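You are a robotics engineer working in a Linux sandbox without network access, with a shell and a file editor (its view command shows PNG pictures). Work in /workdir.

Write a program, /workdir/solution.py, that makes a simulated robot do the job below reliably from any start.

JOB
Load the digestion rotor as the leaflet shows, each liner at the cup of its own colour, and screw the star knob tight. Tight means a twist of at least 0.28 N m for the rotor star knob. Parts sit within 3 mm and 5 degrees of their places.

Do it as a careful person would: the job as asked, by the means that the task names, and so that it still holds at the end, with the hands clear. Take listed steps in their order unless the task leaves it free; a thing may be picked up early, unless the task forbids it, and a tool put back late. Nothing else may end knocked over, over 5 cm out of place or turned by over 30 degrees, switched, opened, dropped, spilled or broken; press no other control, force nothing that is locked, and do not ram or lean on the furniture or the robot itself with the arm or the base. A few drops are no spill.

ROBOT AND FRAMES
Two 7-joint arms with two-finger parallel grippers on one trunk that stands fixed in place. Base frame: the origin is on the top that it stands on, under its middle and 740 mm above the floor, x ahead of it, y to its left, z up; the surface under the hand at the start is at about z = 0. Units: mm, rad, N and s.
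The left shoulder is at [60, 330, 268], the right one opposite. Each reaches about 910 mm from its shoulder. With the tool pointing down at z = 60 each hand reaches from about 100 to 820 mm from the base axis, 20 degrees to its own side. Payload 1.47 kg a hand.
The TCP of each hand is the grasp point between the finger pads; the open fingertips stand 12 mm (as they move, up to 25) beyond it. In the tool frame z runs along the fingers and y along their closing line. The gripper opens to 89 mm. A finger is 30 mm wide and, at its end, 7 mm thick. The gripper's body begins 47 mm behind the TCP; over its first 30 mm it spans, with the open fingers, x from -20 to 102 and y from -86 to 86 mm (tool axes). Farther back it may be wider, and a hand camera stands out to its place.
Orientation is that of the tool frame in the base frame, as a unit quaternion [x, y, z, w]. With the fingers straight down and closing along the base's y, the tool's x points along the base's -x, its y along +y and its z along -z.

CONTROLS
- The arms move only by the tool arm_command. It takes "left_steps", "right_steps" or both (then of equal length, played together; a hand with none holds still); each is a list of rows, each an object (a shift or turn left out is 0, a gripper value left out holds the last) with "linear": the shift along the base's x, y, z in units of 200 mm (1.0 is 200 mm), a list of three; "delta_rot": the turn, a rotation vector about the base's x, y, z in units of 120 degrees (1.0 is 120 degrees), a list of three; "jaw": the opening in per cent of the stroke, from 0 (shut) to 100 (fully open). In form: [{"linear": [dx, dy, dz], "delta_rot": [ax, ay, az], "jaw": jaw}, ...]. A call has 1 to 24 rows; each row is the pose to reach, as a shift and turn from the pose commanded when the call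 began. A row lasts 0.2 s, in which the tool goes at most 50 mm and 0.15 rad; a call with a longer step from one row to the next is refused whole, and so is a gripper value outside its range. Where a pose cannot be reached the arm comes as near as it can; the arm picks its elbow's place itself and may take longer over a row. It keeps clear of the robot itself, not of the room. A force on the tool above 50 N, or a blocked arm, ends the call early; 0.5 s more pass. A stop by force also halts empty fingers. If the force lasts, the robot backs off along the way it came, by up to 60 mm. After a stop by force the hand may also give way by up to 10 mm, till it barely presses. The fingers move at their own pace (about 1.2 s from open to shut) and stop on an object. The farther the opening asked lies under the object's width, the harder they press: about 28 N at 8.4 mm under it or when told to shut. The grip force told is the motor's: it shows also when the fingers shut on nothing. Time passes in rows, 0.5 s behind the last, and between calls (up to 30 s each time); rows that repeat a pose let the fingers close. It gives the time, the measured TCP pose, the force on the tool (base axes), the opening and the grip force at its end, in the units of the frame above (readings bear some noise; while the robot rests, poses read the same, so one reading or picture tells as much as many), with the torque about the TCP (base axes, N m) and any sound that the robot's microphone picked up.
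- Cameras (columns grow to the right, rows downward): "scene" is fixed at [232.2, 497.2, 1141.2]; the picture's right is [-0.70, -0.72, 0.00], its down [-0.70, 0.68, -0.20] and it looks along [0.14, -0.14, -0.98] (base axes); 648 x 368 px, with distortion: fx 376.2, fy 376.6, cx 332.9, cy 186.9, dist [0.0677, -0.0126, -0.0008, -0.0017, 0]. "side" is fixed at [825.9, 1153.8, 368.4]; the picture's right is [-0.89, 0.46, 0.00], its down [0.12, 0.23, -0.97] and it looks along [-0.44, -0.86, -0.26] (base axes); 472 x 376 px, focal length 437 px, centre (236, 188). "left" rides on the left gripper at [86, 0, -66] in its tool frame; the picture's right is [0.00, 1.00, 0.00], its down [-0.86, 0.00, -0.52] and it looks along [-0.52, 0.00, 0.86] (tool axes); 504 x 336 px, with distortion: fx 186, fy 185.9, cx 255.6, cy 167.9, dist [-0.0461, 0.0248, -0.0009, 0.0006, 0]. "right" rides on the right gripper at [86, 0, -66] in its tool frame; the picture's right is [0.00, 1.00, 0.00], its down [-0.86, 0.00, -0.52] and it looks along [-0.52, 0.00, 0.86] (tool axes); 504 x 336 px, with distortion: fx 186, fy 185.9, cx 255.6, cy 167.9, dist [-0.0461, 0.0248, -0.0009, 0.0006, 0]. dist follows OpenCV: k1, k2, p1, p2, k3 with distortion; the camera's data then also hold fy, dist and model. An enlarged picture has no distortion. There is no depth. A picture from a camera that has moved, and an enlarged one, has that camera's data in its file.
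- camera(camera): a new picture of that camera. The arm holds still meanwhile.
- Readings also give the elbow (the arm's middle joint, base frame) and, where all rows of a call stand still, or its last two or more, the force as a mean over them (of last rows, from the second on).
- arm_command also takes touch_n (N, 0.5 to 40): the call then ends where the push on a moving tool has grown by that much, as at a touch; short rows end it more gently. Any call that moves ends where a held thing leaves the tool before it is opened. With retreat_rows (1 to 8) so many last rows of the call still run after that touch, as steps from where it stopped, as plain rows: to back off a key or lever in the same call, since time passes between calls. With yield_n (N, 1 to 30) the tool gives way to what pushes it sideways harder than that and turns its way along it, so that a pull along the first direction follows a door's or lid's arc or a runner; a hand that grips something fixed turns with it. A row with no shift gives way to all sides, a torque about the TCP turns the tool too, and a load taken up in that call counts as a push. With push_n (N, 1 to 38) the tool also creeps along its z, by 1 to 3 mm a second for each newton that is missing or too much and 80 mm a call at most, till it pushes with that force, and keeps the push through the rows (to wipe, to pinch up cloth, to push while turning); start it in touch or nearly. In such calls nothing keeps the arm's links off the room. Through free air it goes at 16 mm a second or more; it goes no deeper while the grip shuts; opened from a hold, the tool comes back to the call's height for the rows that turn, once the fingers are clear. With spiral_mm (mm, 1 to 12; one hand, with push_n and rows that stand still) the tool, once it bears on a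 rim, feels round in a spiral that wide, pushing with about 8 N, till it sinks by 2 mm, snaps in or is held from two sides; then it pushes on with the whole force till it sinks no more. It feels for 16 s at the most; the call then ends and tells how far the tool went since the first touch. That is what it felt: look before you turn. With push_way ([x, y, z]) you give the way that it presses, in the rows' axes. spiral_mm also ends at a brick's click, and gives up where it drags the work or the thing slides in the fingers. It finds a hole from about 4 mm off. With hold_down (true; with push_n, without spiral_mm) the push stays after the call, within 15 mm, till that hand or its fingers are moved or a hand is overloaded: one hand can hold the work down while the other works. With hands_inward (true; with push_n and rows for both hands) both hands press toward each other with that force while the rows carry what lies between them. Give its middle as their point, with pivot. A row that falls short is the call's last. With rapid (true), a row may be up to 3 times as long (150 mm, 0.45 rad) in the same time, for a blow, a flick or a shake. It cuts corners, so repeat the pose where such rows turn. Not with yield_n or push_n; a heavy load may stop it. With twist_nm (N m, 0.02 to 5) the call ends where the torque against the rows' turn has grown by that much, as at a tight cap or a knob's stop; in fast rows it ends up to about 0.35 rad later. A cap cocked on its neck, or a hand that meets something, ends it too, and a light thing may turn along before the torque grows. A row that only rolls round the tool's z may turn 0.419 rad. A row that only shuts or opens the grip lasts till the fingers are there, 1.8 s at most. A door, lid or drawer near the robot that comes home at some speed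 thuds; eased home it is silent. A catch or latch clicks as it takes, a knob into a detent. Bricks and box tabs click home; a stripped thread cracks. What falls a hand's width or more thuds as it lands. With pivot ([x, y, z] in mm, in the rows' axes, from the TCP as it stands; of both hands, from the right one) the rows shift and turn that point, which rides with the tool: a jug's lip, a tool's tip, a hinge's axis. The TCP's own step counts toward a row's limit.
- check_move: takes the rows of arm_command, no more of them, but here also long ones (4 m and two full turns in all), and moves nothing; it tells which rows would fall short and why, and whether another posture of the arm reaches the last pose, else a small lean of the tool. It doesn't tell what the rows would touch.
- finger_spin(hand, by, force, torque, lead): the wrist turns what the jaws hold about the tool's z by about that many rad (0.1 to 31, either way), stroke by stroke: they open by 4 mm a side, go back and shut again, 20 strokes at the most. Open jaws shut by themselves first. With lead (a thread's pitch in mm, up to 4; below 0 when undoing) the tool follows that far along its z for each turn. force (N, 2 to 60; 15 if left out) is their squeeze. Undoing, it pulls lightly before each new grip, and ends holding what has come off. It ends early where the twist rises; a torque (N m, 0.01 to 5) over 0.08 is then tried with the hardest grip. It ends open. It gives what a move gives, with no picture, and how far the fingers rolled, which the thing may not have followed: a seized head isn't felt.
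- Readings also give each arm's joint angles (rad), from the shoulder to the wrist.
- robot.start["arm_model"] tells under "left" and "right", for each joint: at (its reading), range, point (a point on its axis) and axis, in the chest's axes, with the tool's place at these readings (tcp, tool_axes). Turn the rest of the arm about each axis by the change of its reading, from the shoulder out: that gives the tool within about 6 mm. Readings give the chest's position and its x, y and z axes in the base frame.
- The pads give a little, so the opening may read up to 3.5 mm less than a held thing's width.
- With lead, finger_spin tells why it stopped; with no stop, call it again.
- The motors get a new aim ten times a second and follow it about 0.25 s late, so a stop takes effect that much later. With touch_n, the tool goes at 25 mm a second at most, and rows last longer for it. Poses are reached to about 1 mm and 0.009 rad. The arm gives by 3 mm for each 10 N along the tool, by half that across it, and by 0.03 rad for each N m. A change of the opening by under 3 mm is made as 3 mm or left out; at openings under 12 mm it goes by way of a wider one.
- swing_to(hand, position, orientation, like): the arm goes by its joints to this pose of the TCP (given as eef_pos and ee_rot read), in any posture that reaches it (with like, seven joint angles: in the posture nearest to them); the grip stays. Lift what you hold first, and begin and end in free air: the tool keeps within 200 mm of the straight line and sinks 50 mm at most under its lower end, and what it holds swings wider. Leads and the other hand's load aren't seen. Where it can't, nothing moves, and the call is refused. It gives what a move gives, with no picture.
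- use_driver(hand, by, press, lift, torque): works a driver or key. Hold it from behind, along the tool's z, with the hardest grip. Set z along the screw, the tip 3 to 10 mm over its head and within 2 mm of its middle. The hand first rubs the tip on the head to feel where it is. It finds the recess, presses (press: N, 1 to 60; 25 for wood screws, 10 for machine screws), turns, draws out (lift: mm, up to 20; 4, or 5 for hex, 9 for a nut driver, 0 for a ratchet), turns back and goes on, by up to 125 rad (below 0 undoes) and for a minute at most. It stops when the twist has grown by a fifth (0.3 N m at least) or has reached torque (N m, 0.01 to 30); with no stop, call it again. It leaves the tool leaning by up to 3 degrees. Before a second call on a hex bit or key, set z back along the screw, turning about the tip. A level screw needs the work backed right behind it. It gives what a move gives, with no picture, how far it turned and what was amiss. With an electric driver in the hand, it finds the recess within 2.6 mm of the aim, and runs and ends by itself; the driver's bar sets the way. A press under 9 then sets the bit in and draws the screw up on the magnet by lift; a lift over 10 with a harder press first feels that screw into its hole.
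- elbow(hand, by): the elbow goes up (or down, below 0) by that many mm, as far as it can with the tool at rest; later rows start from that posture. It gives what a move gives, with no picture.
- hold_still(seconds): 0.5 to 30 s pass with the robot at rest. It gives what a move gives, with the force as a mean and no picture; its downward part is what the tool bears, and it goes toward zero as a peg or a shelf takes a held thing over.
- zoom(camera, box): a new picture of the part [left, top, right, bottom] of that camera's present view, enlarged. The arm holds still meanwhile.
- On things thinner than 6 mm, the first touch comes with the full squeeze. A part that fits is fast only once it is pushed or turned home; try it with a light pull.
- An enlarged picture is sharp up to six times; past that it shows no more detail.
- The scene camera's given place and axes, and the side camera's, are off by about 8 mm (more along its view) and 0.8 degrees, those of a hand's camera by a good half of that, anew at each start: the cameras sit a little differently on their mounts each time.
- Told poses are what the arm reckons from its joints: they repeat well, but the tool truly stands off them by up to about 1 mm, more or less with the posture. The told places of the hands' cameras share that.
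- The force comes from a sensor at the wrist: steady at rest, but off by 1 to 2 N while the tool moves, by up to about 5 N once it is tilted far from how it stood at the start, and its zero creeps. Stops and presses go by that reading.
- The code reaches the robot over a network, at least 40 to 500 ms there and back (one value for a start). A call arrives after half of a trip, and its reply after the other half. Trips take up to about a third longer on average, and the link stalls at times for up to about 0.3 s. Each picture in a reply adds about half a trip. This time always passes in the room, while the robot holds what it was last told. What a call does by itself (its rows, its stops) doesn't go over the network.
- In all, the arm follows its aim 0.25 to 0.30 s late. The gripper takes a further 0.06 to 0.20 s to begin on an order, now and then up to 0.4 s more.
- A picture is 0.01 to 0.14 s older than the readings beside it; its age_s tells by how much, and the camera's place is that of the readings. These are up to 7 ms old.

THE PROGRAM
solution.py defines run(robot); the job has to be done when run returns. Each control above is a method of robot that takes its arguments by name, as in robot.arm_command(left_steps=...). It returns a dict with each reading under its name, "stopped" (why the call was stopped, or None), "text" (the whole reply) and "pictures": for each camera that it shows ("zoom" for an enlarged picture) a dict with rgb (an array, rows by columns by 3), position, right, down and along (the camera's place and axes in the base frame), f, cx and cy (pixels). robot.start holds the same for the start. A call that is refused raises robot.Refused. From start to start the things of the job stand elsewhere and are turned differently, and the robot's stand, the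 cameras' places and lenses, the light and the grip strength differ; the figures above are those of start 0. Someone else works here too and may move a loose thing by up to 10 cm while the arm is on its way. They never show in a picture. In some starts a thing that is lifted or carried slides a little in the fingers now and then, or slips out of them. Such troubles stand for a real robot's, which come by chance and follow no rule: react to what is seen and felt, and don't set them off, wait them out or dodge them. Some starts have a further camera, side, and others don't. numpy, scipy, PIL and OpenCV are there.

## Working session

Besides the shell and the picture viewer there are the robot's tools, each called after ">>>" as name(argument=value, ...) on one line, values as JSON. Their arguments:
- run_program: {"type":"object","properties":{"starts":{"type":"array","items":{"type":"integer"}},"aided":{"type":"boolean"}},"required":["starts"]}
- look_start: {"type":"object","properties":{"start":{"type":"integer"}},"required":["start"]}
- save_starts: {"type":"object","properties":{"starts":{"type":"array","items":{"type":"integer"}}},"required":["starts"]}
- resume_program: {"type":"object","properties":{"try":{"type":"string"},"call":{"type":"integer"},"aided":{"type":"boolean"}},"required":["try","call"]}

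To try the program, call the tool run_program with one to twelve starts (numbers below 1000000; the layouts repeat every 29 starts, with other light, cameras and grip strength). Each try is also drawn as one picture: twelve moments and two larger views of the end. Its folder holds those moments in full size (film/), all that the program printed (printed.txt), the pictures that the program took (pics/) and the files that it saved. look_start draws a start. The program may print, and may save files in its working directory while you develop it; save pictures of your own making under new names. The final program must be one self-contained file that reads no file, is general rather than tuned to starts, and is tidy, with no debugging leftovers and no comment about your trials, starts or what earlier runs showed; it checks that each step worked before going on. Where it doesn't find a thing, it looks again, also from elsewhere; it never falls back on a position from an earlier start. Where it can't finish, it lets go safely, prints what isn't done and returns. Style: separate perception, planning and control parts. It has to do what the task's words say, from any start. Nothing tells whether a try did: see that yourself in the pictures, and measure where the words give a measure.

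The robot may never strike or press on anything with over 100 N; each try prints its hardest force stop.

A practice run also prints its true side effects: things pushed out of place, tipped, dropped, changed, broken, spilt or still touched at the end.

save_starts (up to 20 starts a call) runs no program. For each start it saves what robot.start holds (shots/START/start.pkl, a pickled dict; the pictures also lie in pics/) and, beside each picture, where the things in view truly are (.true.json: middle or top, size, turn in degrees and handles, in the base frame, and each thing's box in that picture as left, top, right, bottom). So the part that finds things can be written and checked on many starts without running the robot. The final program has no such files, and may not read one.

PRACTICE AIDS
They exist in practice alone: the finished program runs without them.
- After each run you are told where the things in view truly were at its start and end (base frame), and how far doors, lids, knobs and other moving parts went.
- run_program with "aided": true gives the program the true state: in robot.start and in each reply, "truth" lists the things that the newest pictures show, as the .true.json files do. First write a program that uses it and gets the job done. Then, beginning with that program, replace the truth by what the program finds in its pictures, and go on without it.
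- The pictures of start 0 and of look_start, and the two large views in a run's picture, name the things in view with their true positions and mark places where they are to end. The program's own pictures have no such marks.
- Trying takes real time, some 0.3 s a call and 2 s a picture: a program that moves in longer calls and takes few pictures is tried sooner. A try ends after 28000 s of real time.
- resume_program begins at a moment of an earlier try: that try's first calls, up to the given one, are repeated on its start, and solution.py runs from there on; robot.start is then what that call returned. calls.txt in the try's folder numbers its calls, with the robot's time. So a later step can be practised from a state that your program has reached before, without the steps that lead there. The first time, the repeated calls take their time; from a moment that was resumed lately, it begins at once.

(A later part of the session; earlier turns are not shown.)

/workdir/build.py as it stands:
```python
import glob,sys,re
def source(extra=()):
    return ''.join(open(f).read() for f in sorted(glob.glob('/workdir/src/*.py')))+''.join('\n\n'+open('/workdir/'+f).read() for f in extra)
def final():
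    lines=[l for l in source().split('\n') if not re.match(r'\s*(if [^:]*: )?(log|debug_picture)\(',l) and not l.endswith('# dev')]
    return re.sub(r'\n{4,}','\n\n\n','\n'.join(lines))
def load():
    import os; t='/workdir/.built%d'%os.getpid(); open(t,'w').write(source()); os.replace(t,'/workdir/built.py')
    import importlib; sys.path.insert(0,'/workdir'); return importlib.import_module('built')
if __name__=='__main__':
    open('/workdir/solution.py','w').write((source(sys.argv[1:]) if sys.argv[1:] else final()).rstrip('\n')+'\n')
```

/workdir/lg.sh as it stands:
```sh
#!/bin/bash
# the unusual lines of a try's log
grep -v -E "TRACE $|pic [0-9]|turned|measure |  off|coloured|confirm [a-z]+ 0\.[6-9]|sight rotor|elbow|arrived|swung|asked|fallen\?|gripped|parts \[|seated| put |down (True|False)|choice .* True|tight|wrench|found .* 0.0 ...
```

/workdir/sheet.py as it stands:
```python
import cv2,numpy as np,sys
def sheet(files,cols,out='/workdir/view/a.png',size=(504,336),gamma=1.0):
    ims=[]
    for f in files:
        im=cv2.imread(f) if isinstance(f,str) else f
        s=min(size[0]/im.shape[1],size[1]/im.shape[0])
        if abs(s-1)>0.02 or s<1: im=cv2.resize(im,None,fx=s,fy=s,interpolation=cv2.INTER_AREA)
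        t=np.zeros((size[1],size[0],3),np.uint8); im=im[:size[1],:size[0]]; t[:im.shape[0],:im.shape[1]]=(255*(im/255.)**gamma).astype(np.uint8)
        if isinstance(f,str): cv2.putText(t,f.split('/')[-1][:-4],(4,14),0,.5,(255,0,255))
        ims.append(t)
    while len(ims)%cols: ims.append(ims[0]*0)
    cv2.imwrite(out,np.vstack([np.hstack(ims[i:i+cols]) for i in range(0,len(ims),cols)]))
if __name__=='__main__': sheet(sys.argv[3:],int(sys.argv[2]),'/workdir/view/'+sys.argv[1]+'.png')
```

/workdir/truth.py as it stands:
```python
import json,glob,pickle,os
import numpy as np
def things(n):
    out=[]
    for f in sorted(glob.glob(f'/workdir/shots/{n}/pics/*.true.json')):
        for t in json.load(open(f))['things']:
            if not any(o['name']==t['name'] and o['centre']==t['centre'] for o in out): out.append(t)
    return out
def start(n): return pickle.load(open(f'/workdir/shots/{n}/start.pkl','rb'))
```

```bash
cd /workdir; ./lg.sh runs/059_start238 170 | awk 'NR>0' | grep -n "" | sed -n '1,400p' | grep -v "measure\|held \| off \|seated" | tail -90; ls runs/059_start238 | head -150 | tr '\n' ' '; cat devlib.py
```

```text
181:797 found lid [243.01 336.58  16.4 ] 111.32 0.10 None False True 0.00
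182:798 found lid [298.71 381.74  16.15] 161.18 0.16 None True True 0.00
183:799 found lid [373.74 232.58 139.86] 9.05 0.77 None False True 0.91
184:800 found lid [307.38 311.46 144.68] 16.72 0.54 None False True 0.89
185:801 found lid [376.96 315.92 119.7 ] 170.06 0.70 None False False 0.89
186:802 found lid [378.85 305.71 141.  ] 158.12 0.57 None True False 0.90
187:808 found lid [327.18 118.83  18.15] 27.00 0.36 None True True 0.00
188:809 found lid [324.63 124.78  18.41] 30.59 0.42 None False True 0.00
189:810 found lid [146.67 352.36  15.5 ] 125.86 0.08 None False True 0.00
190:811 found lid [142.51 362.12  16.8 ] 108.05 0.07 None False True 0.00
191:812 found lid [285.59 239.22 156.13] 159.06 0.74 None True True 0.96
192:813 found lid [365.93 307.9  154.01] 19.50 0.54 None True True 0.91
193:814 found lid [286.34 238.95 154.46] 159.20 0.71 None True True 0.95
194:815 found lid [358.61 236.03 132.49] 24.59 0.62 None False True 0.95
195:819 found lid [485.43 272.48  16.04] 131.82 0.19 None True True 0.00
196:820 found lid [313.38 385.04  16.24] 159.95 0.12 None True True 0.00
197:824 found lid [487.87 172.57  14.  ] 180.00 0.18 None True True 0.00
198:825 found lid [487.9  172.26  16.38] 137.07 0.16 None True True 0.00
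199:826 found lid [452.42 293.49  16.64] 147.40 0.12 None True True 0.00
200:827 found lid [447.33 296.88  16.23] 112.64 0.08 None True True 0.00
201:831 found lid [391.06 381.91  15.33] 124.35 0.14 None True True 0.00
202:832 found lid [381.41 396.49  15.87] 129.70 0.09 None True True 0.00
203:836 found lid [295.18 387.26  15.67] 116.46 0.11 None False True 0.00
204:840 found lid [341.61 119.48  18.26] 28.38 0.15 None False True 0.00
205:841 found lid [342.16 120.96  18.21] 27.79 0.25 None False True 0.00
206:845 found lid [342.42 113.76  18.76] 40.18 0.33 None False True 0.00
207:846 found lid [341.46 114.06  18.65] 35.42 0.33 None False True 0.00
208:847 found lid [449.69 299.67  15.2 ] 123.25 0.08 None True True 0.00
209:851 found lid [339.56 109.64  15.82] 129.15 0.42 None False True 0.00
210:852 found lid [341.99 108.44  17.95] 24.73 0.44 None False True 0.00
211:856 found lid [339.   110.47  16.35] 158.08 0.37 None True True 0.00
212:857 found lid [335.62 111.8   16.36] 136.71 0.33 None False True 0.00
213:864 found lid [247.37 632.83  16.82] 107.91 0.35 None True True 0.00
214:866 found lid [246.25 627.32  16.64] 145.84 0.32 None True True 0.00
215:867 found lid [ 57.53 411.61  16.25] 159.75 0.07 None True True 0.00
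216:872 found lid [243.94 632.77  16.04] 131.78 0.24 None True True 0.00
217:874 found lid [-11.31 361.57  18.  ] 90.00 0.15 None False True 0.00
218:875 found lid [246.36 632.8   33.23] 120.78 0.36 None True True 0.00
219:880 found lid [-15.66 323.35  15.49] 125.79 0.24 None True True 0.00
220:881 found lid [-12.34 320.67  15.85] 129.53 0.22 None True True 0.00
221:882 found lid [-10.37 346.24  15.08] 122.21 0.16 None True True 0.00
222:883 found lid [102.45 378.77  16.19] 160.69 0.14 None True True 0.00
223:890 found lid [ -7.17 360.66  16.42] 137.82 0.16 None True True 0.00
224:891 found lid [242.53 630.22  16.21] 134.13 0.32 None True True 0.00
225:897 found lid [ 56.33 -27.99  16.63] 109.52 0.12 None True True 0.00
226:899 found lid [ 60.78 -29.55  16.64] 149.04 0.12 None True True 0.00
227:905 found lid [67.76 21.74 16.14] 113.24 0.10 None True True 0.00
228:907 found lid [317.58 116.12  18.1 ] 26.39 0.20 None True True 0.00
229:908 found lid [  5.16 243.4   14.  ] 180.00 0.03 None True True 0.00
230:913 found lid [-13.7   64.32  15.69] 116.35 0.02 None False True 0.00
231:914 found lid [-84.82  37.17  16.64] 148.88 0.05 None True True 0.00
232:915 found lid [-86.86  39.89  16.5 ] 139.71 0.00 None True True 0.00
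233:916 found lid [-7.95 66.95 15.9 ] 130.07 0.03 None True True 0.00
234:923 found lid [-66.21  22.37  15.83] 129.27 0.11 None True True 0.00
235:924 found lid [-32.1  -93.13  16.19] 133.81 0.04 None True True 0.00
236:933 found lid [298.28 681.91  16.76] 108.47 0.34 None True True 0.00
237:934 found lid [300.7  681.5   16.37] 136.84 0.34 None True True 0.00
238:935 found lid [583.44 995.1   18.55] 50.58 0.26 None False True 0.00
239:936 found lid [387.24 974.25  16.11] 132.71 0.11 None True True 0.00
240:940 found lid [301.78 685.45  18.  ] 90.00 0.29 None True True 0.00
241:941 found lid [305.61 686.    16.15] 133.34 0.35 None True True 0.00
242:942 found lid [400.08 711.27  14.  ] 180.00 0.05 None True True 0.00
243:946 found lid [302.47 689.36  16.4 ] 137.38 0.33 None True True 0.00
244:947 found lid [300.84 689.03  16.05] 131.96 0.34 None True True 0.00
245:948 found lid [351.64 829.14  16.28] 135.21 0.02 None True True 0.00
246:952 found lid [297.12 687.19  15.22] 123.43 0.15 None True True 0.00
247:958 found lid [-29.92 991.39  16.11] 132.67 0.12 None True True 0.00
248:959 found lid [-29.53 991.5   16.32] 136.02 0.12 None True True 0.00
249:960 found lid [199.97 678.24  16.59] 109.83 0.21 None False True 0.00
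250:961 found lid [-31.67 849.66  16.28] 135.19 0.04 None True True 0.00
251:966 found lid [200.84 685.77  16.85] 107.66 0.30 None False True 0.00
252:967 found lid [-31.05 856.93  15.76] 115.84 0.06 None False True 0.00
253:968 found lid [-30.89 856.28  16.  ] 131.26 0.06 None True True 0.00
254:969 found lid [ 21.87 792.74  14.  ] 180.00 0.03 None True True 0.00
255:973 found lid [209.82 683.11  15.82] 129.12 0.32 None True True 0.00
256:974 found lid [-19.19 988.11  15.89] 130.00 0.09 None True True 0.00
257:978 found lid [207.93 679.46  16.19] 133.91 0.22 None True True 0.00
258:979 found lid [207.3  683.48  16.61] 143.84 0.27 None True True 0.00
259:989 found lid [   0.66 -468.89   16.12] 161.72 0.14 None True True 0.00
260:990 found lid [ -15.35 -301.93   15.04] 121.88 0.20 None False True 0.00
261:991 found lid [   0.69 -456.18   16.63] 144.59 0.14 None True True 0.00
262:992 found lid [ -31.23 -467.64   14.  ] 180.00 0.11 None True True 0.00
263:1000 found lid [ -26.1  -351.88   16.16] 113.11 0.14 None True True 0.00
264:1001 found lid [ -19.09 -336.62   16.08] 162.28 0.18 None True True 0.00
265:1002 found lid [  23.83 -260.93   15.27] 123.86 0.10 None True True 0.00
266:1003 found lid [ 76.32 -66.8   15.07] 120.11 0.03 None False True 0.00
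267:1007 found lid [ -21.81 -360.82   16.63] 145.13 0.19 None True True 0.00
268:1008 found lid [  -7.49 -339.02   15.66] 127.48 0.27 None True True 0.00
269:1009 found lid [  -8.6  -344.36   16.81] 107.99 0.22 None True True 0.00
270:1010 found lid [  23.7  -256.16   14.94] 120.87 0.15 None True True 0.00
calls.txt d001_confirm.jpg d002_confirm.jpg d003_search.jpg d004_fallen.jpg d005_review.jpg d006_review.jpg d007_confirm.jpg d008_held.jpg d009_held.jpg d010_confirm.jpg d011_confirm.jpg d012_held.jpg d013_measure.jpg d014_held.jpg d015_measure.jpg d016_measure.jpg d017_confirm.jpg d018_confirm.jpg d019_held.jpg d020_measure.jpg d021_held.jpg d022_measure.jpg d023_measure.jpg d024_confirm.jpg d025_confirm.jpg d026_held.jpg d027_measure.jpg d028_held.jpg d029_measure.jpg d030_measure.jpg d031_confirm.jpg d032_confirm.jpg d033_held.jpg d034_measure.jpg d035_held.jpg d036_measure.jpg d037_measure.jpg d038_confirm.jpg d039_confirm.jpg d040_confirm.jpg d041_confirm.jpg d042_held.jpg d043_measure.jpg d044_held.jpg d045_measure.jpg d046_measure.jpg d047_confirm.jpg d048_confirm.jpg d049_held.jpg d050_measure.jpg d051_held.jpg d052_measure.jpg d053_measure.jpg d054_confirm.jpg d055_confirm.jpg d056_held.jpg d057_measure.jpg d058_held.jpg d059_measure.jpg d060_held.jpg d061_measure.jpg d062_measure.jpg d063_confirm.jpg d064_confirm.jpg d065_held.jpg d066_measure.jpg d067_held.jpg d068_measure.jpg d069_measure.jpg d070_confirm.jpg d071_confirm.jpg d072_search.jpg d073_fallen.jpg d074_review.jpg d075_measure.jpg d076_measure.jpg d077_measure.jpg d078_measure.jpg d079_review.jpg d080_confirm.jpg d081_held.jpg d082_held.jpg d083_search.jpg d084_fallen.jpg d085_fallen.jpg d086_review.jpg d087_confirm.jpg d088_held.jpg d089_held.jpg d090_search.jpg d091_fallen.jpg d092_fallen.jpg d093_fallen.jpg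 d094_fallen.jpg d095_search.jpg d096_fallen.jpg d097_review.jpg d098_confirm.jpg d099_held.jpg d100_held.jpg d101_held.jpg d102_held.jpg d103_search.jpg d104_fallen.jpg d105_fallen.jpg d106_fallen.jpg d107_fallen.jpg d108_search.jpg d109_fallen.jpg d110_review.jpg d111_confirm.jpg d112_held.jpg d113_held.jpg d114_search.jpg d115_fallen.jpg d116_fallen.jpg d117_fallen.jpg d118_fallen.jpg d119_search.jpg d120_fallen.jpg d121_review.jpg d122_confirm.jpg d123_held.jpg d124_held.jpg d125_search.jpg d126_fallen.jpg d127_fallen.jpg d128_fallen.jpg d129_fallen.jpg d130_search.jpg d131_fallen.jpg d132_review.jpg d133_confirm.jpg d134_held.jpg d135_held.jpg d136_search.jpg d137_fallen.jpg d138_fallen.jpg d139_fallen.jpg d140_fallen.jpg d141_search.jpg d142_fallen.jpg d143_review.jpg d144_confirm.jpg d145_held.jpg d146_held.jpg d147_search.jpg d148_fallen.jpg d149_fallen.jpg import build; build.load()
from built import *
import json,pickle,glob,os
from truth import things,start
from sheet import sheet
np.set_printoptions(precision=2,suppress=True,linewidth=170)
def kind_of(name):
    for k in (LID,SLEEVE,CROSS,KNOB,LINER):
        if name.endswith(k.name): return k
    return ROTOR if name=='digestion rotor' else None
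def true_things(n):
    out=[]
    for t in things(n):
        k=kind_of(t['name'])
        if k: out.append(Thing(k,Pose.standing(*t['centre'][:2],yaw=np.radians(t['yaw']+(45 if k in (ROTOR,CROSS) else 0))),t['name'].split()[0] if k is LINER else None))
    return out
def true_leaflet(n):
    l=[x for x in things(n) if x['name']=='leaflet']
    if not l: return Pose.standing(505,255,yaw=-np.pi/2)
    a=np.radians(l[0]['yaw']); return Pose(np.array(l[0]['centre'][:2]+[0])-96.5*turn(a)[:,1],turn(a))
def draw(pic,ts,others=(),im=None):
    im=np.ascontiguousarray(pic.rgb[...,::-1]).copy() if im is None else im
    for t in ts:
        P,_=outline(pic,t,others)
        for u in pic.project(t.pose.place(P)): cv2.circle(im,(int(u[0]*8),int(u[1]*8)),5,(255,0,255),-1,cv2.LINE_AA,3)
        u=pic.project(t.pose.p); cv2.putText(im,f'{t.kind.name} {t.score:.2f} {t.colour or ""}',(int(np.clip(u[0],0,400)),int(np.clip(u[1],24,330))),0,.4,(0,255,255))
    return im
def pic_files(d):
    calls=[int(l.split()[0]) for l in open(d+'/calls.txt') if l.split()[-1] in ('zoom','camera') and l[0].isdigit()]
    files=sorted((f[:-5] for f in os.listdir(d+'/pics') if f.endswith('.json') and not f.startswith('000') and 'true' not in f),key=lambda f:int(f.split('_')[0]))
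    return dict(zip(calls,files))
def mount_of(d,side):
    import re
    r=np.zeros(6)
    for l in open(d+'/log.txt'):
        m=re.search(r'calibration %s \[(.*?)\] \[(.*?)\]'%side,l)
        if m: r=np.concatenate([np.array(m.group(1).split(),float)*1e-3,np.array(m.group(2).split(),float)])
    return r
def pic_of(d,call,side='left'):
    name=pic_files(d)[call]
    j=json.load(open(f'{d}/pics/{name}.json')); j['rgb']=cv2.imread(f'{d}/pics/{name}.png')[...,::-1].copy(); return Picture(j,mount_of(d,side))
CAM_IN_TOOL=None
def tool_of(pic,n=0,side='left'):
    s=start(n); t=Pose(np.array(s[side+'_eef_pos']),Rotation.from_quat(s[side+'_ee_rot']).as_matrix())
    return t.inverse()@Picture(s['pictures'][side]).told
```

```bash
cd /workdir; awk '$1>=300 && $1<=520' runs/059_start238/log.txt | cut -c1-200 | grep -v "measure" | head -90; R=runs/059_start238; python3 sheet.py a 4 $R/d084_fallen.jpg $R/d086_review.jpg $R/d088_held.jpg $R/d089_held.jpg $R/d091_fallen.jpg $R/d096_fallen.jpg $R/d097_review.jpg $R/d098_confirm.jpg $R/d099_held.jpg $R/d102_held.jpg $R/d104_fallen.jpg $R/d109_fallen.jpg
```

```text
302 confirm lid 0.76 [ 0.13 -0.2  -0.17] 1.00
302    pic 70
304 confirm lid 0.73 [-0.14 -0.3  -0.3 ] 0.90
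304    pic 71
305 gripped 17.60 16.8 [ 0.3 -0.3  0.2]
307 put lid at the blue cup 15.11 [ -0.02 237.31 150.09   1.26  -0.     0.     0.  ]
308     [call 308 elbow] None 
308 elbow raised 45.00 69.56 [-0.66 -0.65 -0.37  2.77 -0.27  1.    0.24]
309 swung left [-0.69 -0.75  0.16  2.77  0.13  1.13  0.52] [ 0.32 -0.37 -0.4 ]
310 TEXT heard: thud
310 swung left [-0.35 -0.81  0.1   2.76  0.07  1.19  0.88] [  3.96  66.17 -14.8 ]
310 TRACE 
310 lost at [301.12 389.93 167.39] 8.80
314     [call 314 elbow] None 
314 elbow raised 70.00 73.50 [-0.59 -0.83  0.22  2.43  0.17  1.53  1.99]
314 arrived left [-0.59 -0.83  0.22  2.43  0.17  1.53  1.99] 
316    pic 72
316 fallen? lid [327.35 461.25  14.  ] 180.00 0.93
317    pic 73
317 found lid [326.74 461.31  14.  ] 180.00 0.89 None True True 0.00
317 fallen? lid [335.45 458.55  14.  ] 124.00 0.67
317 fallen? lid [107.95 402.85  14.  ] 124.00 0.24
317 fallen? lid [143.05 271.55  14.  ] 124.00 0.24
318 arrived left [-0.18 -0.81 -0.05  2.44 -0.03  1.51  0.79] 
320 review fallen lid [327.63 461.47  15.47] [0.89 0.16 1.47] 179.49 0.84
320    pic 74
322     [call 322 elbow] None 
322 elbow raised 70.00 85.67 [ 0.16 -0.84 -0.25  2.43 -0.19  1.53 -0.51]
322 arrived left [ 0.16 -0.84 -0.25  2.43 -0.19  1.53 -0.51] 
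325     [call 325 elbow] None 
325 elbow raised 70.00 47.65 [-0.02 -0.81 -0.14  2.43 -0.11  1.52 -2.06]
325 arrived left [-0.02 -0.81 -0.14  2.43 -0.11  1.52 -2.06] 
327    pic 75
327   coloured True
327   seated liner at the blue cup [-0.68  0.64  1.61] 0.13
328    pic 76
328   coloured True
328   seated liner at the red cup [0.48 1.3  1.01] 0.30
329    pic 77
329   coloured True
329   seated liner at the green cup [0.48 0.23 0.91] 0.34
330    pic 78
330   coloured True
330   seated liner at the yellow cup [-0.22 -0.55  1.01] 0.31
330 choice left -37.33 False
333 arrived left [-0.66 -0.04  0.19  2.28  0.03  1.41  0.04] 
335 review fallen lid [326.7  461.06  13.48] [-0.93 -0.41 -1.98] 179.87 0.81
335    pic 79
335 pick lid None [326.67 461.06  27.48] moved [-0.93 -0.41 -1.98] 0.81 [  0.46 301.65  32.32   0.07   0.     0.52  -0.  ]
339 confirm lid 0.82 [-0.46  0.21  0.11] 1.00
339    pic 80
341 gripped 35.20 19.5 [ 0.4 -0.2  0.7]
344 held 0.67 shift [ 0.28  0.26 -0.1 ] turn [ 0.01  0.1  -0.  ] gap 35.20
344    pic 81
344 set down lid [510.9  553.72  22.69] 108.00 [  0.47 502.83  28.84  -1.51   0.    -0.74   0.  ]
346 arrived left [-0.71  0.32 -0.05  1.96  0.79  1.2  -2.23] 
347 held 0.64 shift [ 0.78 -0.8   0.5 ] turn [-0.07 -0.07  0.01] gap 35.20
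347    pic 82
350     [call 350 arm_command] stopped in row 8 (left hand): the force on the tool changed by as much as was asked; the commanded pose now lies on the row's line, as far along as the tool got 
350   down [-0.59  0.13 -1.45] [-0.1  0.2  0.7] [-0.72  0.57 -0.01  1.96  0.89  1.02 -2.44]
353 arrived left [-0.48  0.08  0.02  1.68  0.    1.38 -2.2 ] 
355    pic 83
355 fallen? lid [514.87 536.78  14.  ] 180.00 0.38
356    pic 84
356 found lid [514.69 532.32  45.19] 174.99 0.45 None True True 0.00
356 fallen? lid [522.97 536.78  14.  ] 124.00 0.34
357    pic 85
357 found lid [519.13 535.6   15.26] 123.70 0.71 None True True 0.00
357 fallen? lid [311.67 670.78  14.  ] 124.00 0.27
357 fallen? lid [311.67 707.58  17.  ] 53.00 0.23
357 choice left -23.52 False
360 arrived left [-0.25  0.2  -0.18  2.03  0.04  0.92  1.62] 
362 review fallen lid [518.85 536.34  14.12] [-0.28  0.74 -1.13] 123.08 0.83
362    pic 86
362 pick lid None [513.08 546.55  21.77] moved [-0.28  0.74 -1.13] 0.83 [  0.43 502.93  26.59   1.66   0.     0.    -0.  ]
366 confirm lid 0.74 [0.03 0.09 0.09] 1.00
366    pic 87
368 gripped 35.20 20.0 [ 0.3 -0.1  0.6]
371 held 0.78 shift [ 0.07 -0.1   0.03] turn [ 0.    0.03 -0.01] gap 35.20
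371    pic 88
371 set down lid [337.07  98.17  18.99] 84.00 [ -0.69 357.73  29.02  -0.35   0.     0.67  -0.  ]
373 arrived left [ 0.35  0.3   0.49  1.95 -0.25  1.6  -0.09] 
374 held 0.88 shift [ 0.56 -0.61 -0.03] turn [-0.01  0.03  0.  ] gap 35.20
374    pic 89
377     [call 377 arm_command] stopped in row 8 (left hand): the force on the tool changed by as much as was asked; the commanded pose now lies on the row's line, as far along as the tool got 
377   down [ 0.11 -0.2  -0.52] [0.5 0.  1.4] [ 0.38  0.53  0.44  2.02 -0.35  1.33  0.01]
380 arrived left [ 0.58 -0.4   0.1   2.17  0.04  1.37 -2.24] 
382    pic 90
382 fallen? lid [320.14 124.09  14.  ] 124.00 0.56
383    pic 91
```

View /workdir/view/a.png

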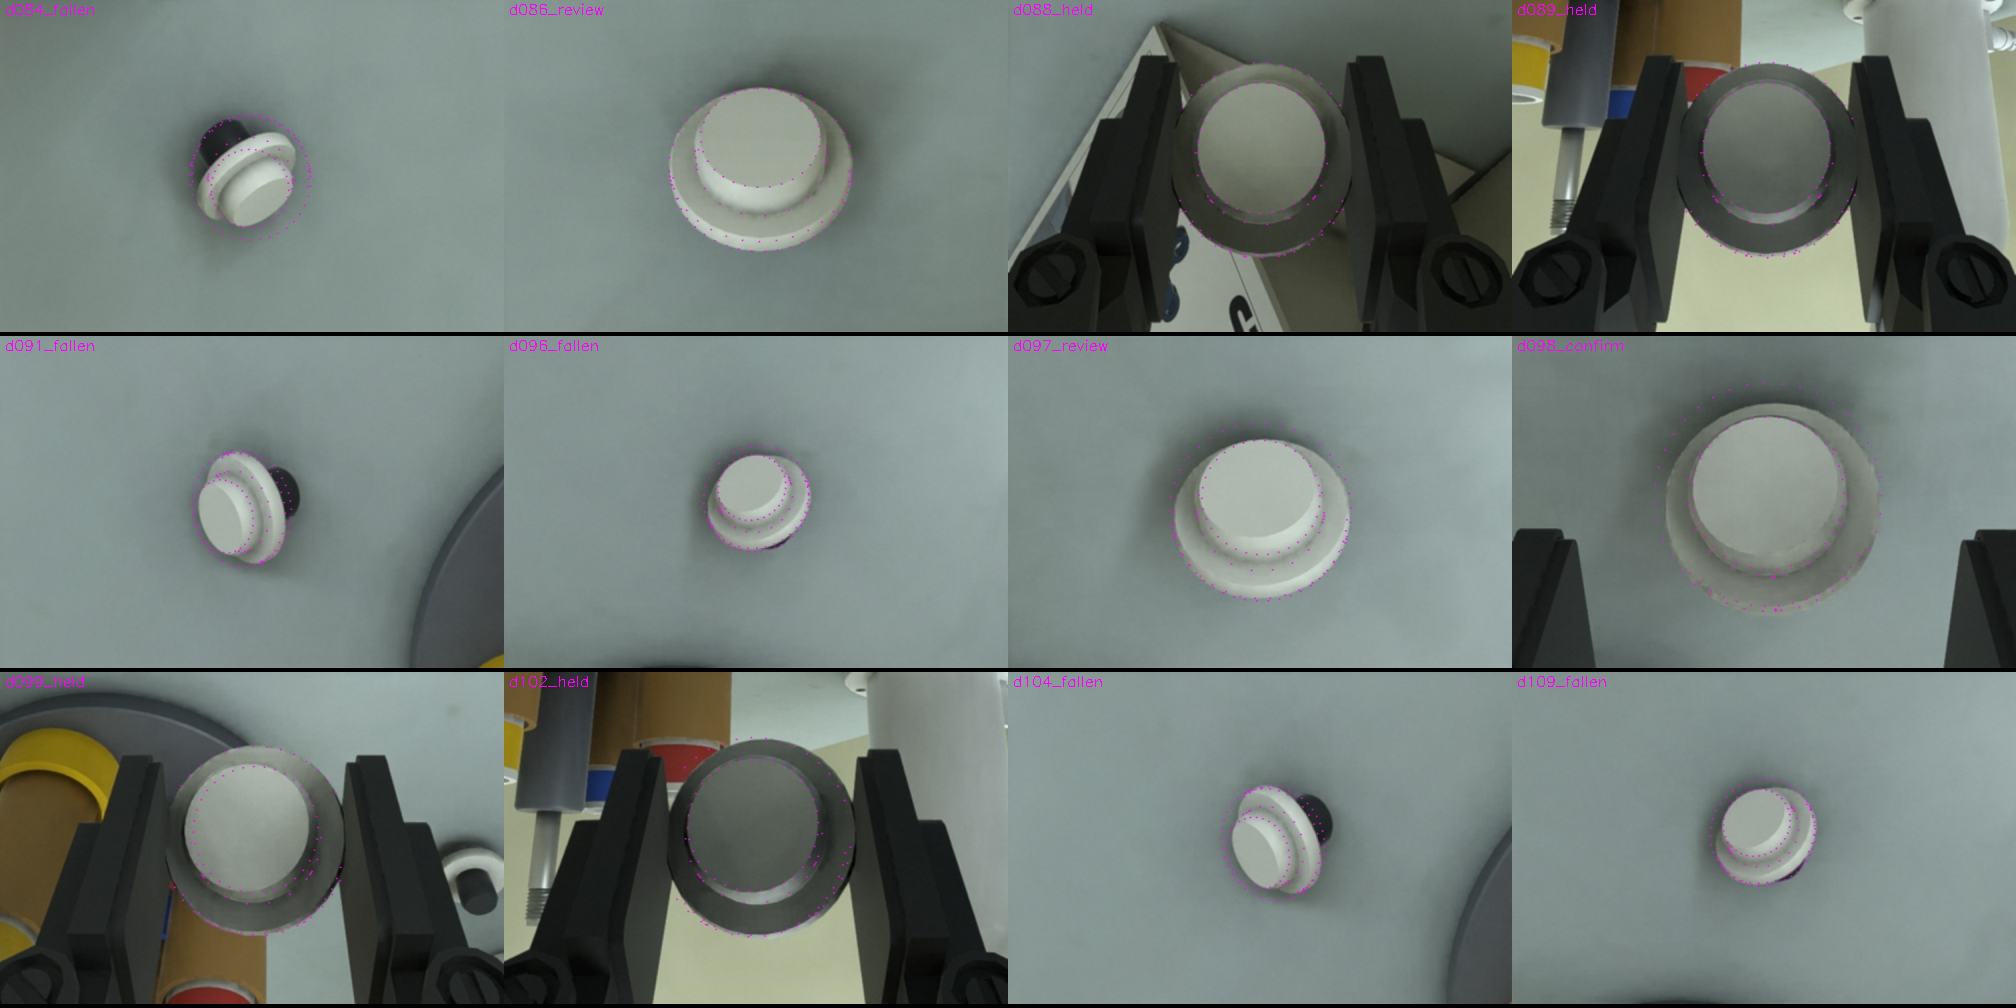

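```bash
cd /workdir; cat src/e_planning.py | sed -n 230,427p; sed -n '/^class Kind/,/^class Thing/p' src/a_head.py
```

```text
            if margin > 1:
                worth = np.interp(margin, (1, 3.5, 5, 14), (-15, 0, 5, 14)) + np.interp(spare, (0, 6, 30), (-6, 0.6, 3))
                ranked.append((worth - 1.5 * abs(arm.roll(tool)) - penalty, tool))
    return sorted(ranked, key=lambda item: -item[0])


def pick_poses(arm, room, part, lean, depth, rise=OVER_PARTS):
    """Tool poses with this lean that grip a standing part from above: (worth, pose), best first."""
    yaws = KNOB_STEP * (np.arange(10) + 0.5) if part.kind is KNOB else np.arange(24) * np.pi / 12
    upright = Pose.standing(*part.pose.p, yaw=part.pose.yaw)
    corners = [1.0] if abs(lean) < 0.3 else [1.0, 0.55, 0.1] if part.kind.long else [1.0, 0.55]
    grips = list(itertools.product(yaws, corners))
    tools = [upright @ grip_pose(part.kind, yaw, lean, depth, cornered) for yaw, cornered in grips]
    penalties = [6 * (1 - cornered) for _, cornered in grips]
    return best_descents(arm, room.without(part), tools, GRIPS[part.kind].width + PICK_SPARE, rise, penalties)


def put_poses(arm, room, hold, gap, place, turns, rise, view=None):
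    """Tool poses that set a held part (at `hold` in the tool frame) at `place`, the camera toward `view` if given."""
    tools = [place @ Pose.standing(0, 0, yaw=yaw) @ hold.inverse() for yaw in turns]
    askew = 0.0 if view is None else np.abs(wrap(np.array([tool.yaw for tool in tools]) - view))
    return best_descents(arm, room, tools, gap, rise, 6 * np.maximum(askew - 1.3, 0))


def held_by(tool, part):
    """A part in the frame of a tool that grips it."""
    return carried(tool.inverse(), [part])[0].facing(-UP)


def rests_of(held, gap):
    """Ways to leave a held part on the table at the origin, the most upright first: (the part's tilt, tool pose)."""
    skin, closing = hand_skin(gap), held.pose.R[1]

    def rest(R):
        """The tool with the part turned like this, and how far over the table the part is let go."""
        part = Thing(held.kind, Pose(np.zeros(3), R))
        tool = part.pose @ held.pose.inverse()
        lowest = min(part.lowest, (tool.place(skin)[:, 2] - np.where(skin[:, 2] < -25, 6.0, 1.0)).min())
        return tool.raised(-lowest), part.lowest - lowest

    if abs(closing[2]) > 0.35:   # held askew, it can only be left as it is
        yield Pose(np.zeros(3), DOWN @ held.pose.R).tilt, rest(DOWN @ held.pose.R)[0]
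        return
    for tilt in np.radians((0, 90) if held.kind.long else range(0, 121, 12)):
        for side in (1, -1):
            tool, drop = rest(spin([0.0, side * tilt, 0.0]) @ turn(np.pi / 2 - heading(closing)))
            if -tool.R[2, 2] > np.cos(MOST_LEAN) and drop < (0.1 if held.kind.long else 8.0):
                yield tilt, tool
                break


def within_reach(arm, rest, spots):
    """Whether the arm can set a part down in this way at some of the spots."""
    turns = np.array([turn(yaw) for yaw in ANY_TURN[::2]])
    p = np.array(spots)[:, None] + turns @ rest.p
    R = np.broadcast_to(turns @ rest.R, p.shape + (3,))
    return (np.minimum(arm.posture(p, R)[1], arm.posture(p + OVER_PARTS * UP, R)[1]) > 5).sum() > 6


def body_grips(part, yaws):
    """Tool poses that grip a fallen part's body with the closing line level, each with a penalty."""
    grip = GRIPS[part.kind]
    for yaw, lean, station, bite in itertools.product(yaws, np.radians(range(-60, 46, 15)), grip.stations, (13.5, 7.5)):
        contact, R = part.pose.place(station * UP), tool_turn(yaw, lean)
        drop = min(bite, contact[2] - 2.5)   # of the pads' lowest corner under the contact
        aside = (16 - 0.75 * drop) * np.clip(lean / 0.8, -1, 1)
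        behind = (drop - (16 - abs(aside)) * np.sin(abs(lean))) / np.cos(lean)
        tool = Pose(contact - R @ [aside, 0.0, fingertip(grip.girth) - behind], R)
        yield tool, 4 * lean ** 2 + grip.stations.index(station) + 3 * (bite < 10)


def righting_poses(arm, room, part, spare, spots):
    """Grips on a fallen part as (worth, pose), best first. The more upright it can be left at the spots, the better.

    A small part that is hemmed in is taken from any side, just to get it into the open.
    """
    def descents(yaws, offsets=(0.0,)):
        tools, penalties = zip(*((tool.shifted(offset * toward(tool.yaw)), penalty + 0.5 * abs(offset))
                                 for tool, penalty in body_grips(part, yaws) for offset in offsets))
        options = best_descents(arm, room.without(part), tools, girth + spare, OVER_PARTS, penalties)
        return [option for option in options if distance_to(part, option[1].place(hand_skin(girth + 6))).min() > 1.5]

    girth, ranked = GRIPS[part.kind].girth, []
    square = heading(part.pose.R[:, 2]) + np.array([0, np.pi])
    for worth, tool in descents(square if np.sin(part.pose.tilt) > 0.1 else ANY_TURN[::3]):
        rests = ((tilt, rest) for tilt, rest in rests_of(held_by(tool, part), girth + RELEASE_SPARE)
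                 if within_reach(arm, rest, spots))
        ranked += [(worth - 25 * tilt - 6 * (1 + rest.R[2, 2]), tool) for tilt, rest in itertools.islice(rests, 1)]
    if not ranked and part.kind.small:
        return [(worth - 70, tool) for worth, tool in descents(ANY_TURN[::2], (0.0, -9.0, 9.0))]
    return sorted(ranked, key=lambda item: -item[0])


def free_turns(arm, room, tool):
    """How far the hand on the knob can turn back and on, as whole numbers of steps (back first)."""
    limits = []
    for way in (1, -1):
        tools = [Pose(tool.p, turn(way * half * KNOB_STEP / 2) @ tool.R) for half in range(1, 17)]
        margin, slack = arm.margins(room, tools, hand_skin(GRIPS[KNOB].width + PICK_SPARE))
        limits.append(way * (int(np.argmin(np.append((margin > 6) & (slack > 0), False))) // 2))
    return limits


# ---- Ways through the air -------------------------------------------------------------

def polar(arm, tool):
    """A tool pose as heading, radius, height, roll and tilt (two numbers) about the arm's column."""
    angle, roll = heading(tool.p - arm.shoulder), arm.roll(tool)
    tilt = Rotation.from_matrix(turn(-angle - roll) @ tool.R @ DOWN).as_rotvec()
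    return np.array([angle, level_distance(tool.p, arm.shoulder), tool.p[2], roll, *tilt])


def from_polar(arm, x):
    return Pose(arm.shoulder * [1, 1, 0] + x[1] * toward(x[0]) + x[2] * UP, turn(x[0] + x[3]) @ spin(x[4:]) @ DOWN)


def polar_leg(arm, start, end):
    """Tool poses a row apart from one polar pose to another."""
    change = end - start
    length = np.linalg.norm([change[0] * max(start[1], end[1]), change[1], change[2]])
    angle = abs(change[0] + change[3]) + np.linalg.norm(change[4:])
    count = int(np.ceil(max(length / 40, angle / 0.135)))
    return [from_polar(arm, start + change * step / count) for step in range(1, count + 1)]


def detours(a, b):
    """Lists of stops that lead from one polar pose to another, the plainest first."""
    def by_way_of(radii, lift, slant=0.0):
        stops = [a + slant * (b - a), b + slant * (a - b)]
        for stop, radius in zip(stops, radii):
            stop[1:3] = radius, max(a[2], b[2]) + lift
        return [a, *stops, b]

    yield [a, b]
    for lift, bulge, slant in sorted(itertools.product((0, 40, 90, 160), (0, 70, -70, 150, -150), (0.0, 0.25)),
                                     key=lambda detour: detour[0] + abs(detour[1]) + 100 * detour[2]):
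        yield by_way_of((a[1] + bulge, b[1] + bulge), lift, slant)
    for lift, radius in itertools.product((0, 70, 150), (min(a[1], b[1]), 350, 230)):
        yield by_way_of((radius, radius), lift)


def plan_way(arm, room, start, goal, skin, roll=None):
    """Legs of tool poses from start to goal that keep clear of the room, or None."""
    def slack(tools):
        """On the way, the wrist's roll only goes from what it is to what it is to be."""
        return arm.posture(*stacked(tools), most_roll=np.inf)[1].min()

    a, b = polar(arm, start), polar(arm, goal)
    if roll is not None:
        a[3] = roll + wrap(a[3] - roll)
    margins = arm.margins(room, [start, goal], skin)[0]
    best, best_cost = None, np.inf
    for stops in detours(a, b):
        legs = [leg for leg in (polar_leg(arm, *pair) for pair in zip(stops, stops[1:])) if leg]
        tools = [tool for leg in legs for tool in leg]
        if not tools:
            return []
        if slack(tools) < min(slack([start, goal]), 0) - 5:
            continue
        margin = arm.margins(room, tools, skin)[0]
        gone = np.array([[np.linalg.norm(tool.p - end.p) for end in (start, goal)] for tool in tools])
        wanted = np.minimum((margins - 2 + 0.15 * gone).min(1), 22.0)
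        cost = np.maximum(wanted - margin, 0).max()
        if cost < best_cost and margin.min() > min(*margins, 10.0) - 3:
            best, best_cost = legs, cost
        if best_cost == 0:
            break
    return best


def parking_poses(arm, room, work):
    """Poses for an idle arm that it can swing to from the last spot of the work, the farthest from them all first."""
    angles = np.radians(np.arange(-160, 161, 10))
    home = np.abs(angles - heading(work[-1] - arm.shoulder)).argmin()
    found = []
    for radius, height in ((190, 550), (260, 470), (260, 550), (330, 470), (330, 550), (450, 420), (450, 500)):
        tools = [from_polar(arm, np.array([angle, radius, height, 0, 0, 0, 0])) for angle in angles]
        margin, slack = arm.margins(room, tools, hand_skin(FULL_GAP))
        free = (margin > 20) & (slack > 0)
        for i, tool in enumerate(tools):
            if free[min(i, home):max(i, home) + 1].all():
                bends = np.vstack([arm.posture(tool.p, tool.R)[0][1:], tool.place([100, 0, 0])])
                distances = level_distance(bends[:, None], work).min(1)
                apart = min(distances.min() + 0.2 * distances.mean(), 650)
                found.append((apart + 0.2 * height - 0.1 * radius - 2 * abs(angles[i] - angles[home]), tool))
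    return [tool for _, tool in sorted(found, key=lambda item: -item[0])]


def viewing_pose(arm, room, spot, height, roll, skin):
    """A free pose with this roll, as nearly at `height` over the spot as may be; or None."""
    angle, radius = heading(spot - arm.shoulder), level_distance(spot, arm.shoulder)
    changes = sorted(itertools.product((0, 40, -40, 90, -90, -160, -240), (0, 50, 100)), key=lambda c: abs(c[0]) + c[1])
    for outward, upward in changes:
        tool = from_polar(arm, np.array([angle, radius + outward, height + upward, roll, 0, 0, 0]))
        margin, slack = arm.margins(room, [tool], skin)
        if margin[0] > 20 and slack[0] > 0:
            return tool
    return None
class Kind:
    """What all things of one kind share."""
    name: str
    solids: tuple        # upright cylinders: x, y, radius, bottom, top
    period: float = 0.0  # the turn after which it looks the same; 0 for a round thing

    @property
    def height(self):
        return max(solid[4] for solid in self.solids)

    @property
    def long(self):
        """Whether it is a tube, which topples more easily than it rights itself."""
        return self.height > 2 * self.radius

    @property
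    def small(self):
        """Whether it fits between the open fingers whichever way it lies."""
        return max(self.height, 2 * self.radius) < 50

    @property
    def radius(self):
        return max(np.hypot(solid[0], solid[1]) + solid[2] for solid in self.solids)


def ring_of(count, distance, radius, bottom, top):
    """Equal cylinders spaced evenly round the middle."""
    return tuple((x, y, radius, bottom, top) for x, y, _ in distance * toward(np.arange(count) * 2 * np.pi / count))


SLEEVE = Kind("sleeve", ((0, 0, 20.0, 0, 84.0),))
LINER = Kind("liner", ((0, 0, 16.0, 0, 104.0),))
LID = Kind("lid", ((0, 0, 12.5, 0, 8.0), (0, 0, 18.0, 8.0, 13.0), (0, 0, 9.0, 13.0, 28.0)))
CROSS = Kind("cross", ((0, 0, 24.0, 0, 30.0),) + ring_of(4, CUP_CIRCLE, 19.0, 0, 10) + ring_of(4, 31.0, 11.0, 0, 10),
             period=np.pi / 2)
KNOB = Kind("knob", ((0, 0, 10.0, 0, 8.0), (0, 0, 18.5, 8.0, 21.0)) + ring_of(5, 13.4, 8.5, 8.0, 21.0),
            period=2 * np.pi / 5)
ROTOR = Kind("rotor", ((0, 0, PLATE_RADIUS, 0, PLATE_TOP), (0, 0, POST_RADIUS, 0, POST_TOP),
                       (0, 0, SPINDLE_RADIUS, 0, SPINDLE_TOP)) + ring_of(4, CUP_CIRCLE, CUP_OUTER, 0, CUP_TOP),
             period=np.pi / 2)
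KIT = {SLEEVE: 4, LINER: 4, LID: 4, CROSS: 1, KNOB: 1}


@dataclass(eq=False)
class Thing:
```

```bash
cd /workdir; awk '$1>=382 && $1<=800' runs/059_start238/log.txt | cut -c1-170 | grep -v "measure\|arrived\|elbow\|fallen?\|call " | head -120
```

```text
382    pic 90
383    pic 91
383 found lid [321.57 120.24  16.62] 144.39 0.56 None True True 0.00
384    pic 92
384 found lid [325.22 116.38  16.13] 163.90 0.53 None True True 0.00
385    pic 93
385 found lid [456.73 -62.87  14.  ] 0.00 0.90 None True False 
386    pic 94
386 found lid [315.19 168.8   16.57] 141.72 0.09 None True True 0.00
389    pic 95
390    pic 96
390 found lid [322.89 119.85  16.54] 140.89 0.75 None True True 0.00
390 choice left -30.36 False
394 review fallen lid [323.04 119.83  16.84] [ 0.15 -0.01  0.3 ] 140.63 0.73
394    pic 97
394 pick lid None [326.37 111.6   27.66] moved [ 0.15 -0.01  0.3 ] 0.73 [ -0.68 338.5   36.1   -0.51   0.     0.    -0.  ]
398 confirm lid 0.51 [ 1.43 -2.06 -0.04] 1.00
398    pic 98
400 gripped 35.50 19.9 [0.4 0.  1.2]
403 held 0.60 shift [ 1.34 -0.43  6.98] turn [  0.82 -15.97   0.03] gap 35.50
403    pic 99
403 set down lid [337.07  98.17  23.62] 96.00 [ -0.7  360.68  36.17   0.35   0.     0.78  -0.  ]
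405 held 0.61 shift [ 1.88 -0.19  7.21] turn [  0.88 -16.11   0.04] gap 35.50
405    pic 100
405 TRACE 
405 PRINT lid at the blue cup: the part has slid in the fingers
408 held 0.61 shift [-0.09 -0.26  0.03] turn [ 0.   -0.06  0.  ] gap 35.50
408    pic 101
408 set down lid [337.07  98.17  17.07] 84.00 [ -0.7  366.03  32.56  -0.34   0.     0.7   -0.  ]
410 held 0.69 shift [ 0.07 -1.43 -0.02] turn [-0.    0.06 -0.01] gap 35.50
410    pic 102
413   down [ 0.81  0.06 -1.07] [ 0.4 -0.2  1.6] [ 0.33  0.6   0.52  1.95 -0.4   1.42  0.05]
418    pic 103
419    pic 104
419 found lid [323.24 118.79  16.62] 150.04 0.54 None True True 0.00
420    pic 105
420 found lid [325.22 118.66  16.62] 150.05 0.47 None True True 0.00
421    pic 106
421 found lid [457.36 -62.75  14.  ] 0.00 0.89 None True False 
422    pic 107
422 found lid [319.65 167.31  16.39] 137.19 0.08 None True True 0.00
425    pic 108
426    pic 109
426 found lid [323.7 119.1  16.6] 143.01 0.75 None True True 0.00
426 choice left -31.81 False
430 review fallen lid [324.27 117.93  18.33] [ 0.57 -1.17  1.73] 143.11 0.74
430    pic 110
430 pick lid None [329.12 111.06  29.53] moved [ 0.57 -1.17  1.73] 0.74 [ -0.68 340.74  31.69  -0.28   0.     0.     0.  ]
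434 confirm lid 0.47 [ 1.93 -1.73  0.23] 1.00
434    pic 111
436 gripped 35.20 20.5 [0.1 0.2 1.1]
439 held 0.77 shift [ 2.08 -0.81  9.96] turn [ -0.52 -20.86   0.28] gap 35.20
439    pic 112
439 set down lid [337.07  98.17  17.44] 84.00 [ -0.7  364.61  29.04  -0.34   0.     0.67  -0.  ]
441 held 0.83 shift [-0.25 -0.1  -0.  ] turn [-0.    0.12 -0.01] gap 35.20
441    pic 113
444   down [ 0.56 -0.84  0.01] [0.2 0.  1.4] [ 0.23  0.61  0.62  1.98 -0.45  1.38  0.09]
449    pic 114
450    pic 115
450 found lid [328.3  115.27  14.  ] 180.00 0.44 None True True 0.00
451    pic 116
451 found lid [326.76 122.66  16.64] 146.59 0.43 None True True 0.00
452    pic 117
452 found lid [324.81 157.36  16.58] 152.21 0.06 None True True 0.00
453    pic 118
453 found lid [457.1  -62.74  14.  ] 0.00 0.90 None True False 
456    pic 119
457    pic 120
457 found lid [327.62 119.55  16.63] 149.19 0.74 None True True 0.00
457 choice left -32.24 False
461 review fallen lid [328.11 118.27  19.48] [ 0.49 -1.27  2.85] 148.52 0.74
461    pic 121
461 pick lid None [331.65 111.88  31.42] moved [ 0.49 -1.27  2.85] 0.74 [ -0.67 343.19  33.03  -0.4    0.     0.    -0.  ]
465 confirm lid 0.44 [ 2.34 -2.71  0.15] 1.00
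465    pic 122
467 gripped 36.00 19.8 [0.  0.1 1.1]
470 held 0.58 shift [-2.67 -0.06 11.36] turn [ 0.25 -5.77  0.15] gap 36.00
470    pic 123
470 set down lid [337.07  98.17  23.19] 108.00 [ -0.69 356.07  29.12  -0.34  -0.01   0.71   0.  ]
472 held 0.38 shift [-2.14 -0.51 -0.67] turn [-0.   -0.03  0.  ] gap 36.00
472    pic 124
475   down [ 0.37 -0.24 -0.32] [0.1 0.  1.7] [ 0.15  0.65  0.69  1.98 -0.48  1.44  0.12]
480    pic 125
481    pic 126
481 found lid [315.4  130.84  16.22] 134.30 0.59 None True True 0.00
482    pic 127
482 found lid [320.5  123.79  14.  ] 180.00 0.43 None True True 0.00
483    pic 128
483 found lid [317.48 168.32  16.12] 132.84 0.10 None True True 0.00
484    pic 129
484 found lid [457.05 -62.8   14.  ] 0.00 0.90 None True False 
488    pic 130
489    pic 131
489 found lid [317.48 128.8   16.52] 140.28 0.74 None True True 0.00
489 choice left -30.02 False
493 review fallen lid [318.05 128.36  16.48] [ 0.57 -0.44 -0.04] 140.52 0.74
493    pic 132
493 pick lid None [323.36 121.21  27.29] moved [ 0.57 -0.44 -0.04] 0.74 [ -0.66 329.51  35.74  -0.27   0.     0.    -0.  ]
497 confirm lid 0.56 [ 1.25 -0.86 -0.06] 1.00
497    pic 133
499 gripped 35.50 20.2 [-0.2 -0.3  1.2]
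502 held 0.73 shift [ 2.49 -0.3   7.25] turn [  3.28 -17.81  -0.29] gap 35.50
502    pic 134
502 set down lid [337.07  98.17  17.07] 84.00 [ -0.7  365.93  32.14  -0.36  -0.     0.66   0.  ]
504 held 0.72 shift [-0.26 -0.02  0.07] turn [ 0.02 -0.1   0.  ] gap 35.50
504    pic 135
507   down [ 0.31 -0.18 -1.08] [ 0.  -0.2  1.6] [ 0.31  0.57  0.53  2.   -0.41  1.35  0.04]
512    pic 136
513    pic 137
513 found lid [316.81 114.9   14.  ] 180.00 0.46 None True True 0.00
514    pic 138
514 found lid [314.76 119.21  16.64] 147.68 0.58 None True True 0.00
515    pic 139
515 found lid [314.71 168.28  16.42] 137.77 0.08 None True True 0.00
516    pic 140
516 found lid [456.69 -62.61  14.  ] 0.00 0.91 None True False 
519    pic 141
520    pic 142
520 found lid [315.46 118.43  16.62] 144.39 0.73 None True True 0.00
520 choice left -32.11 False
```

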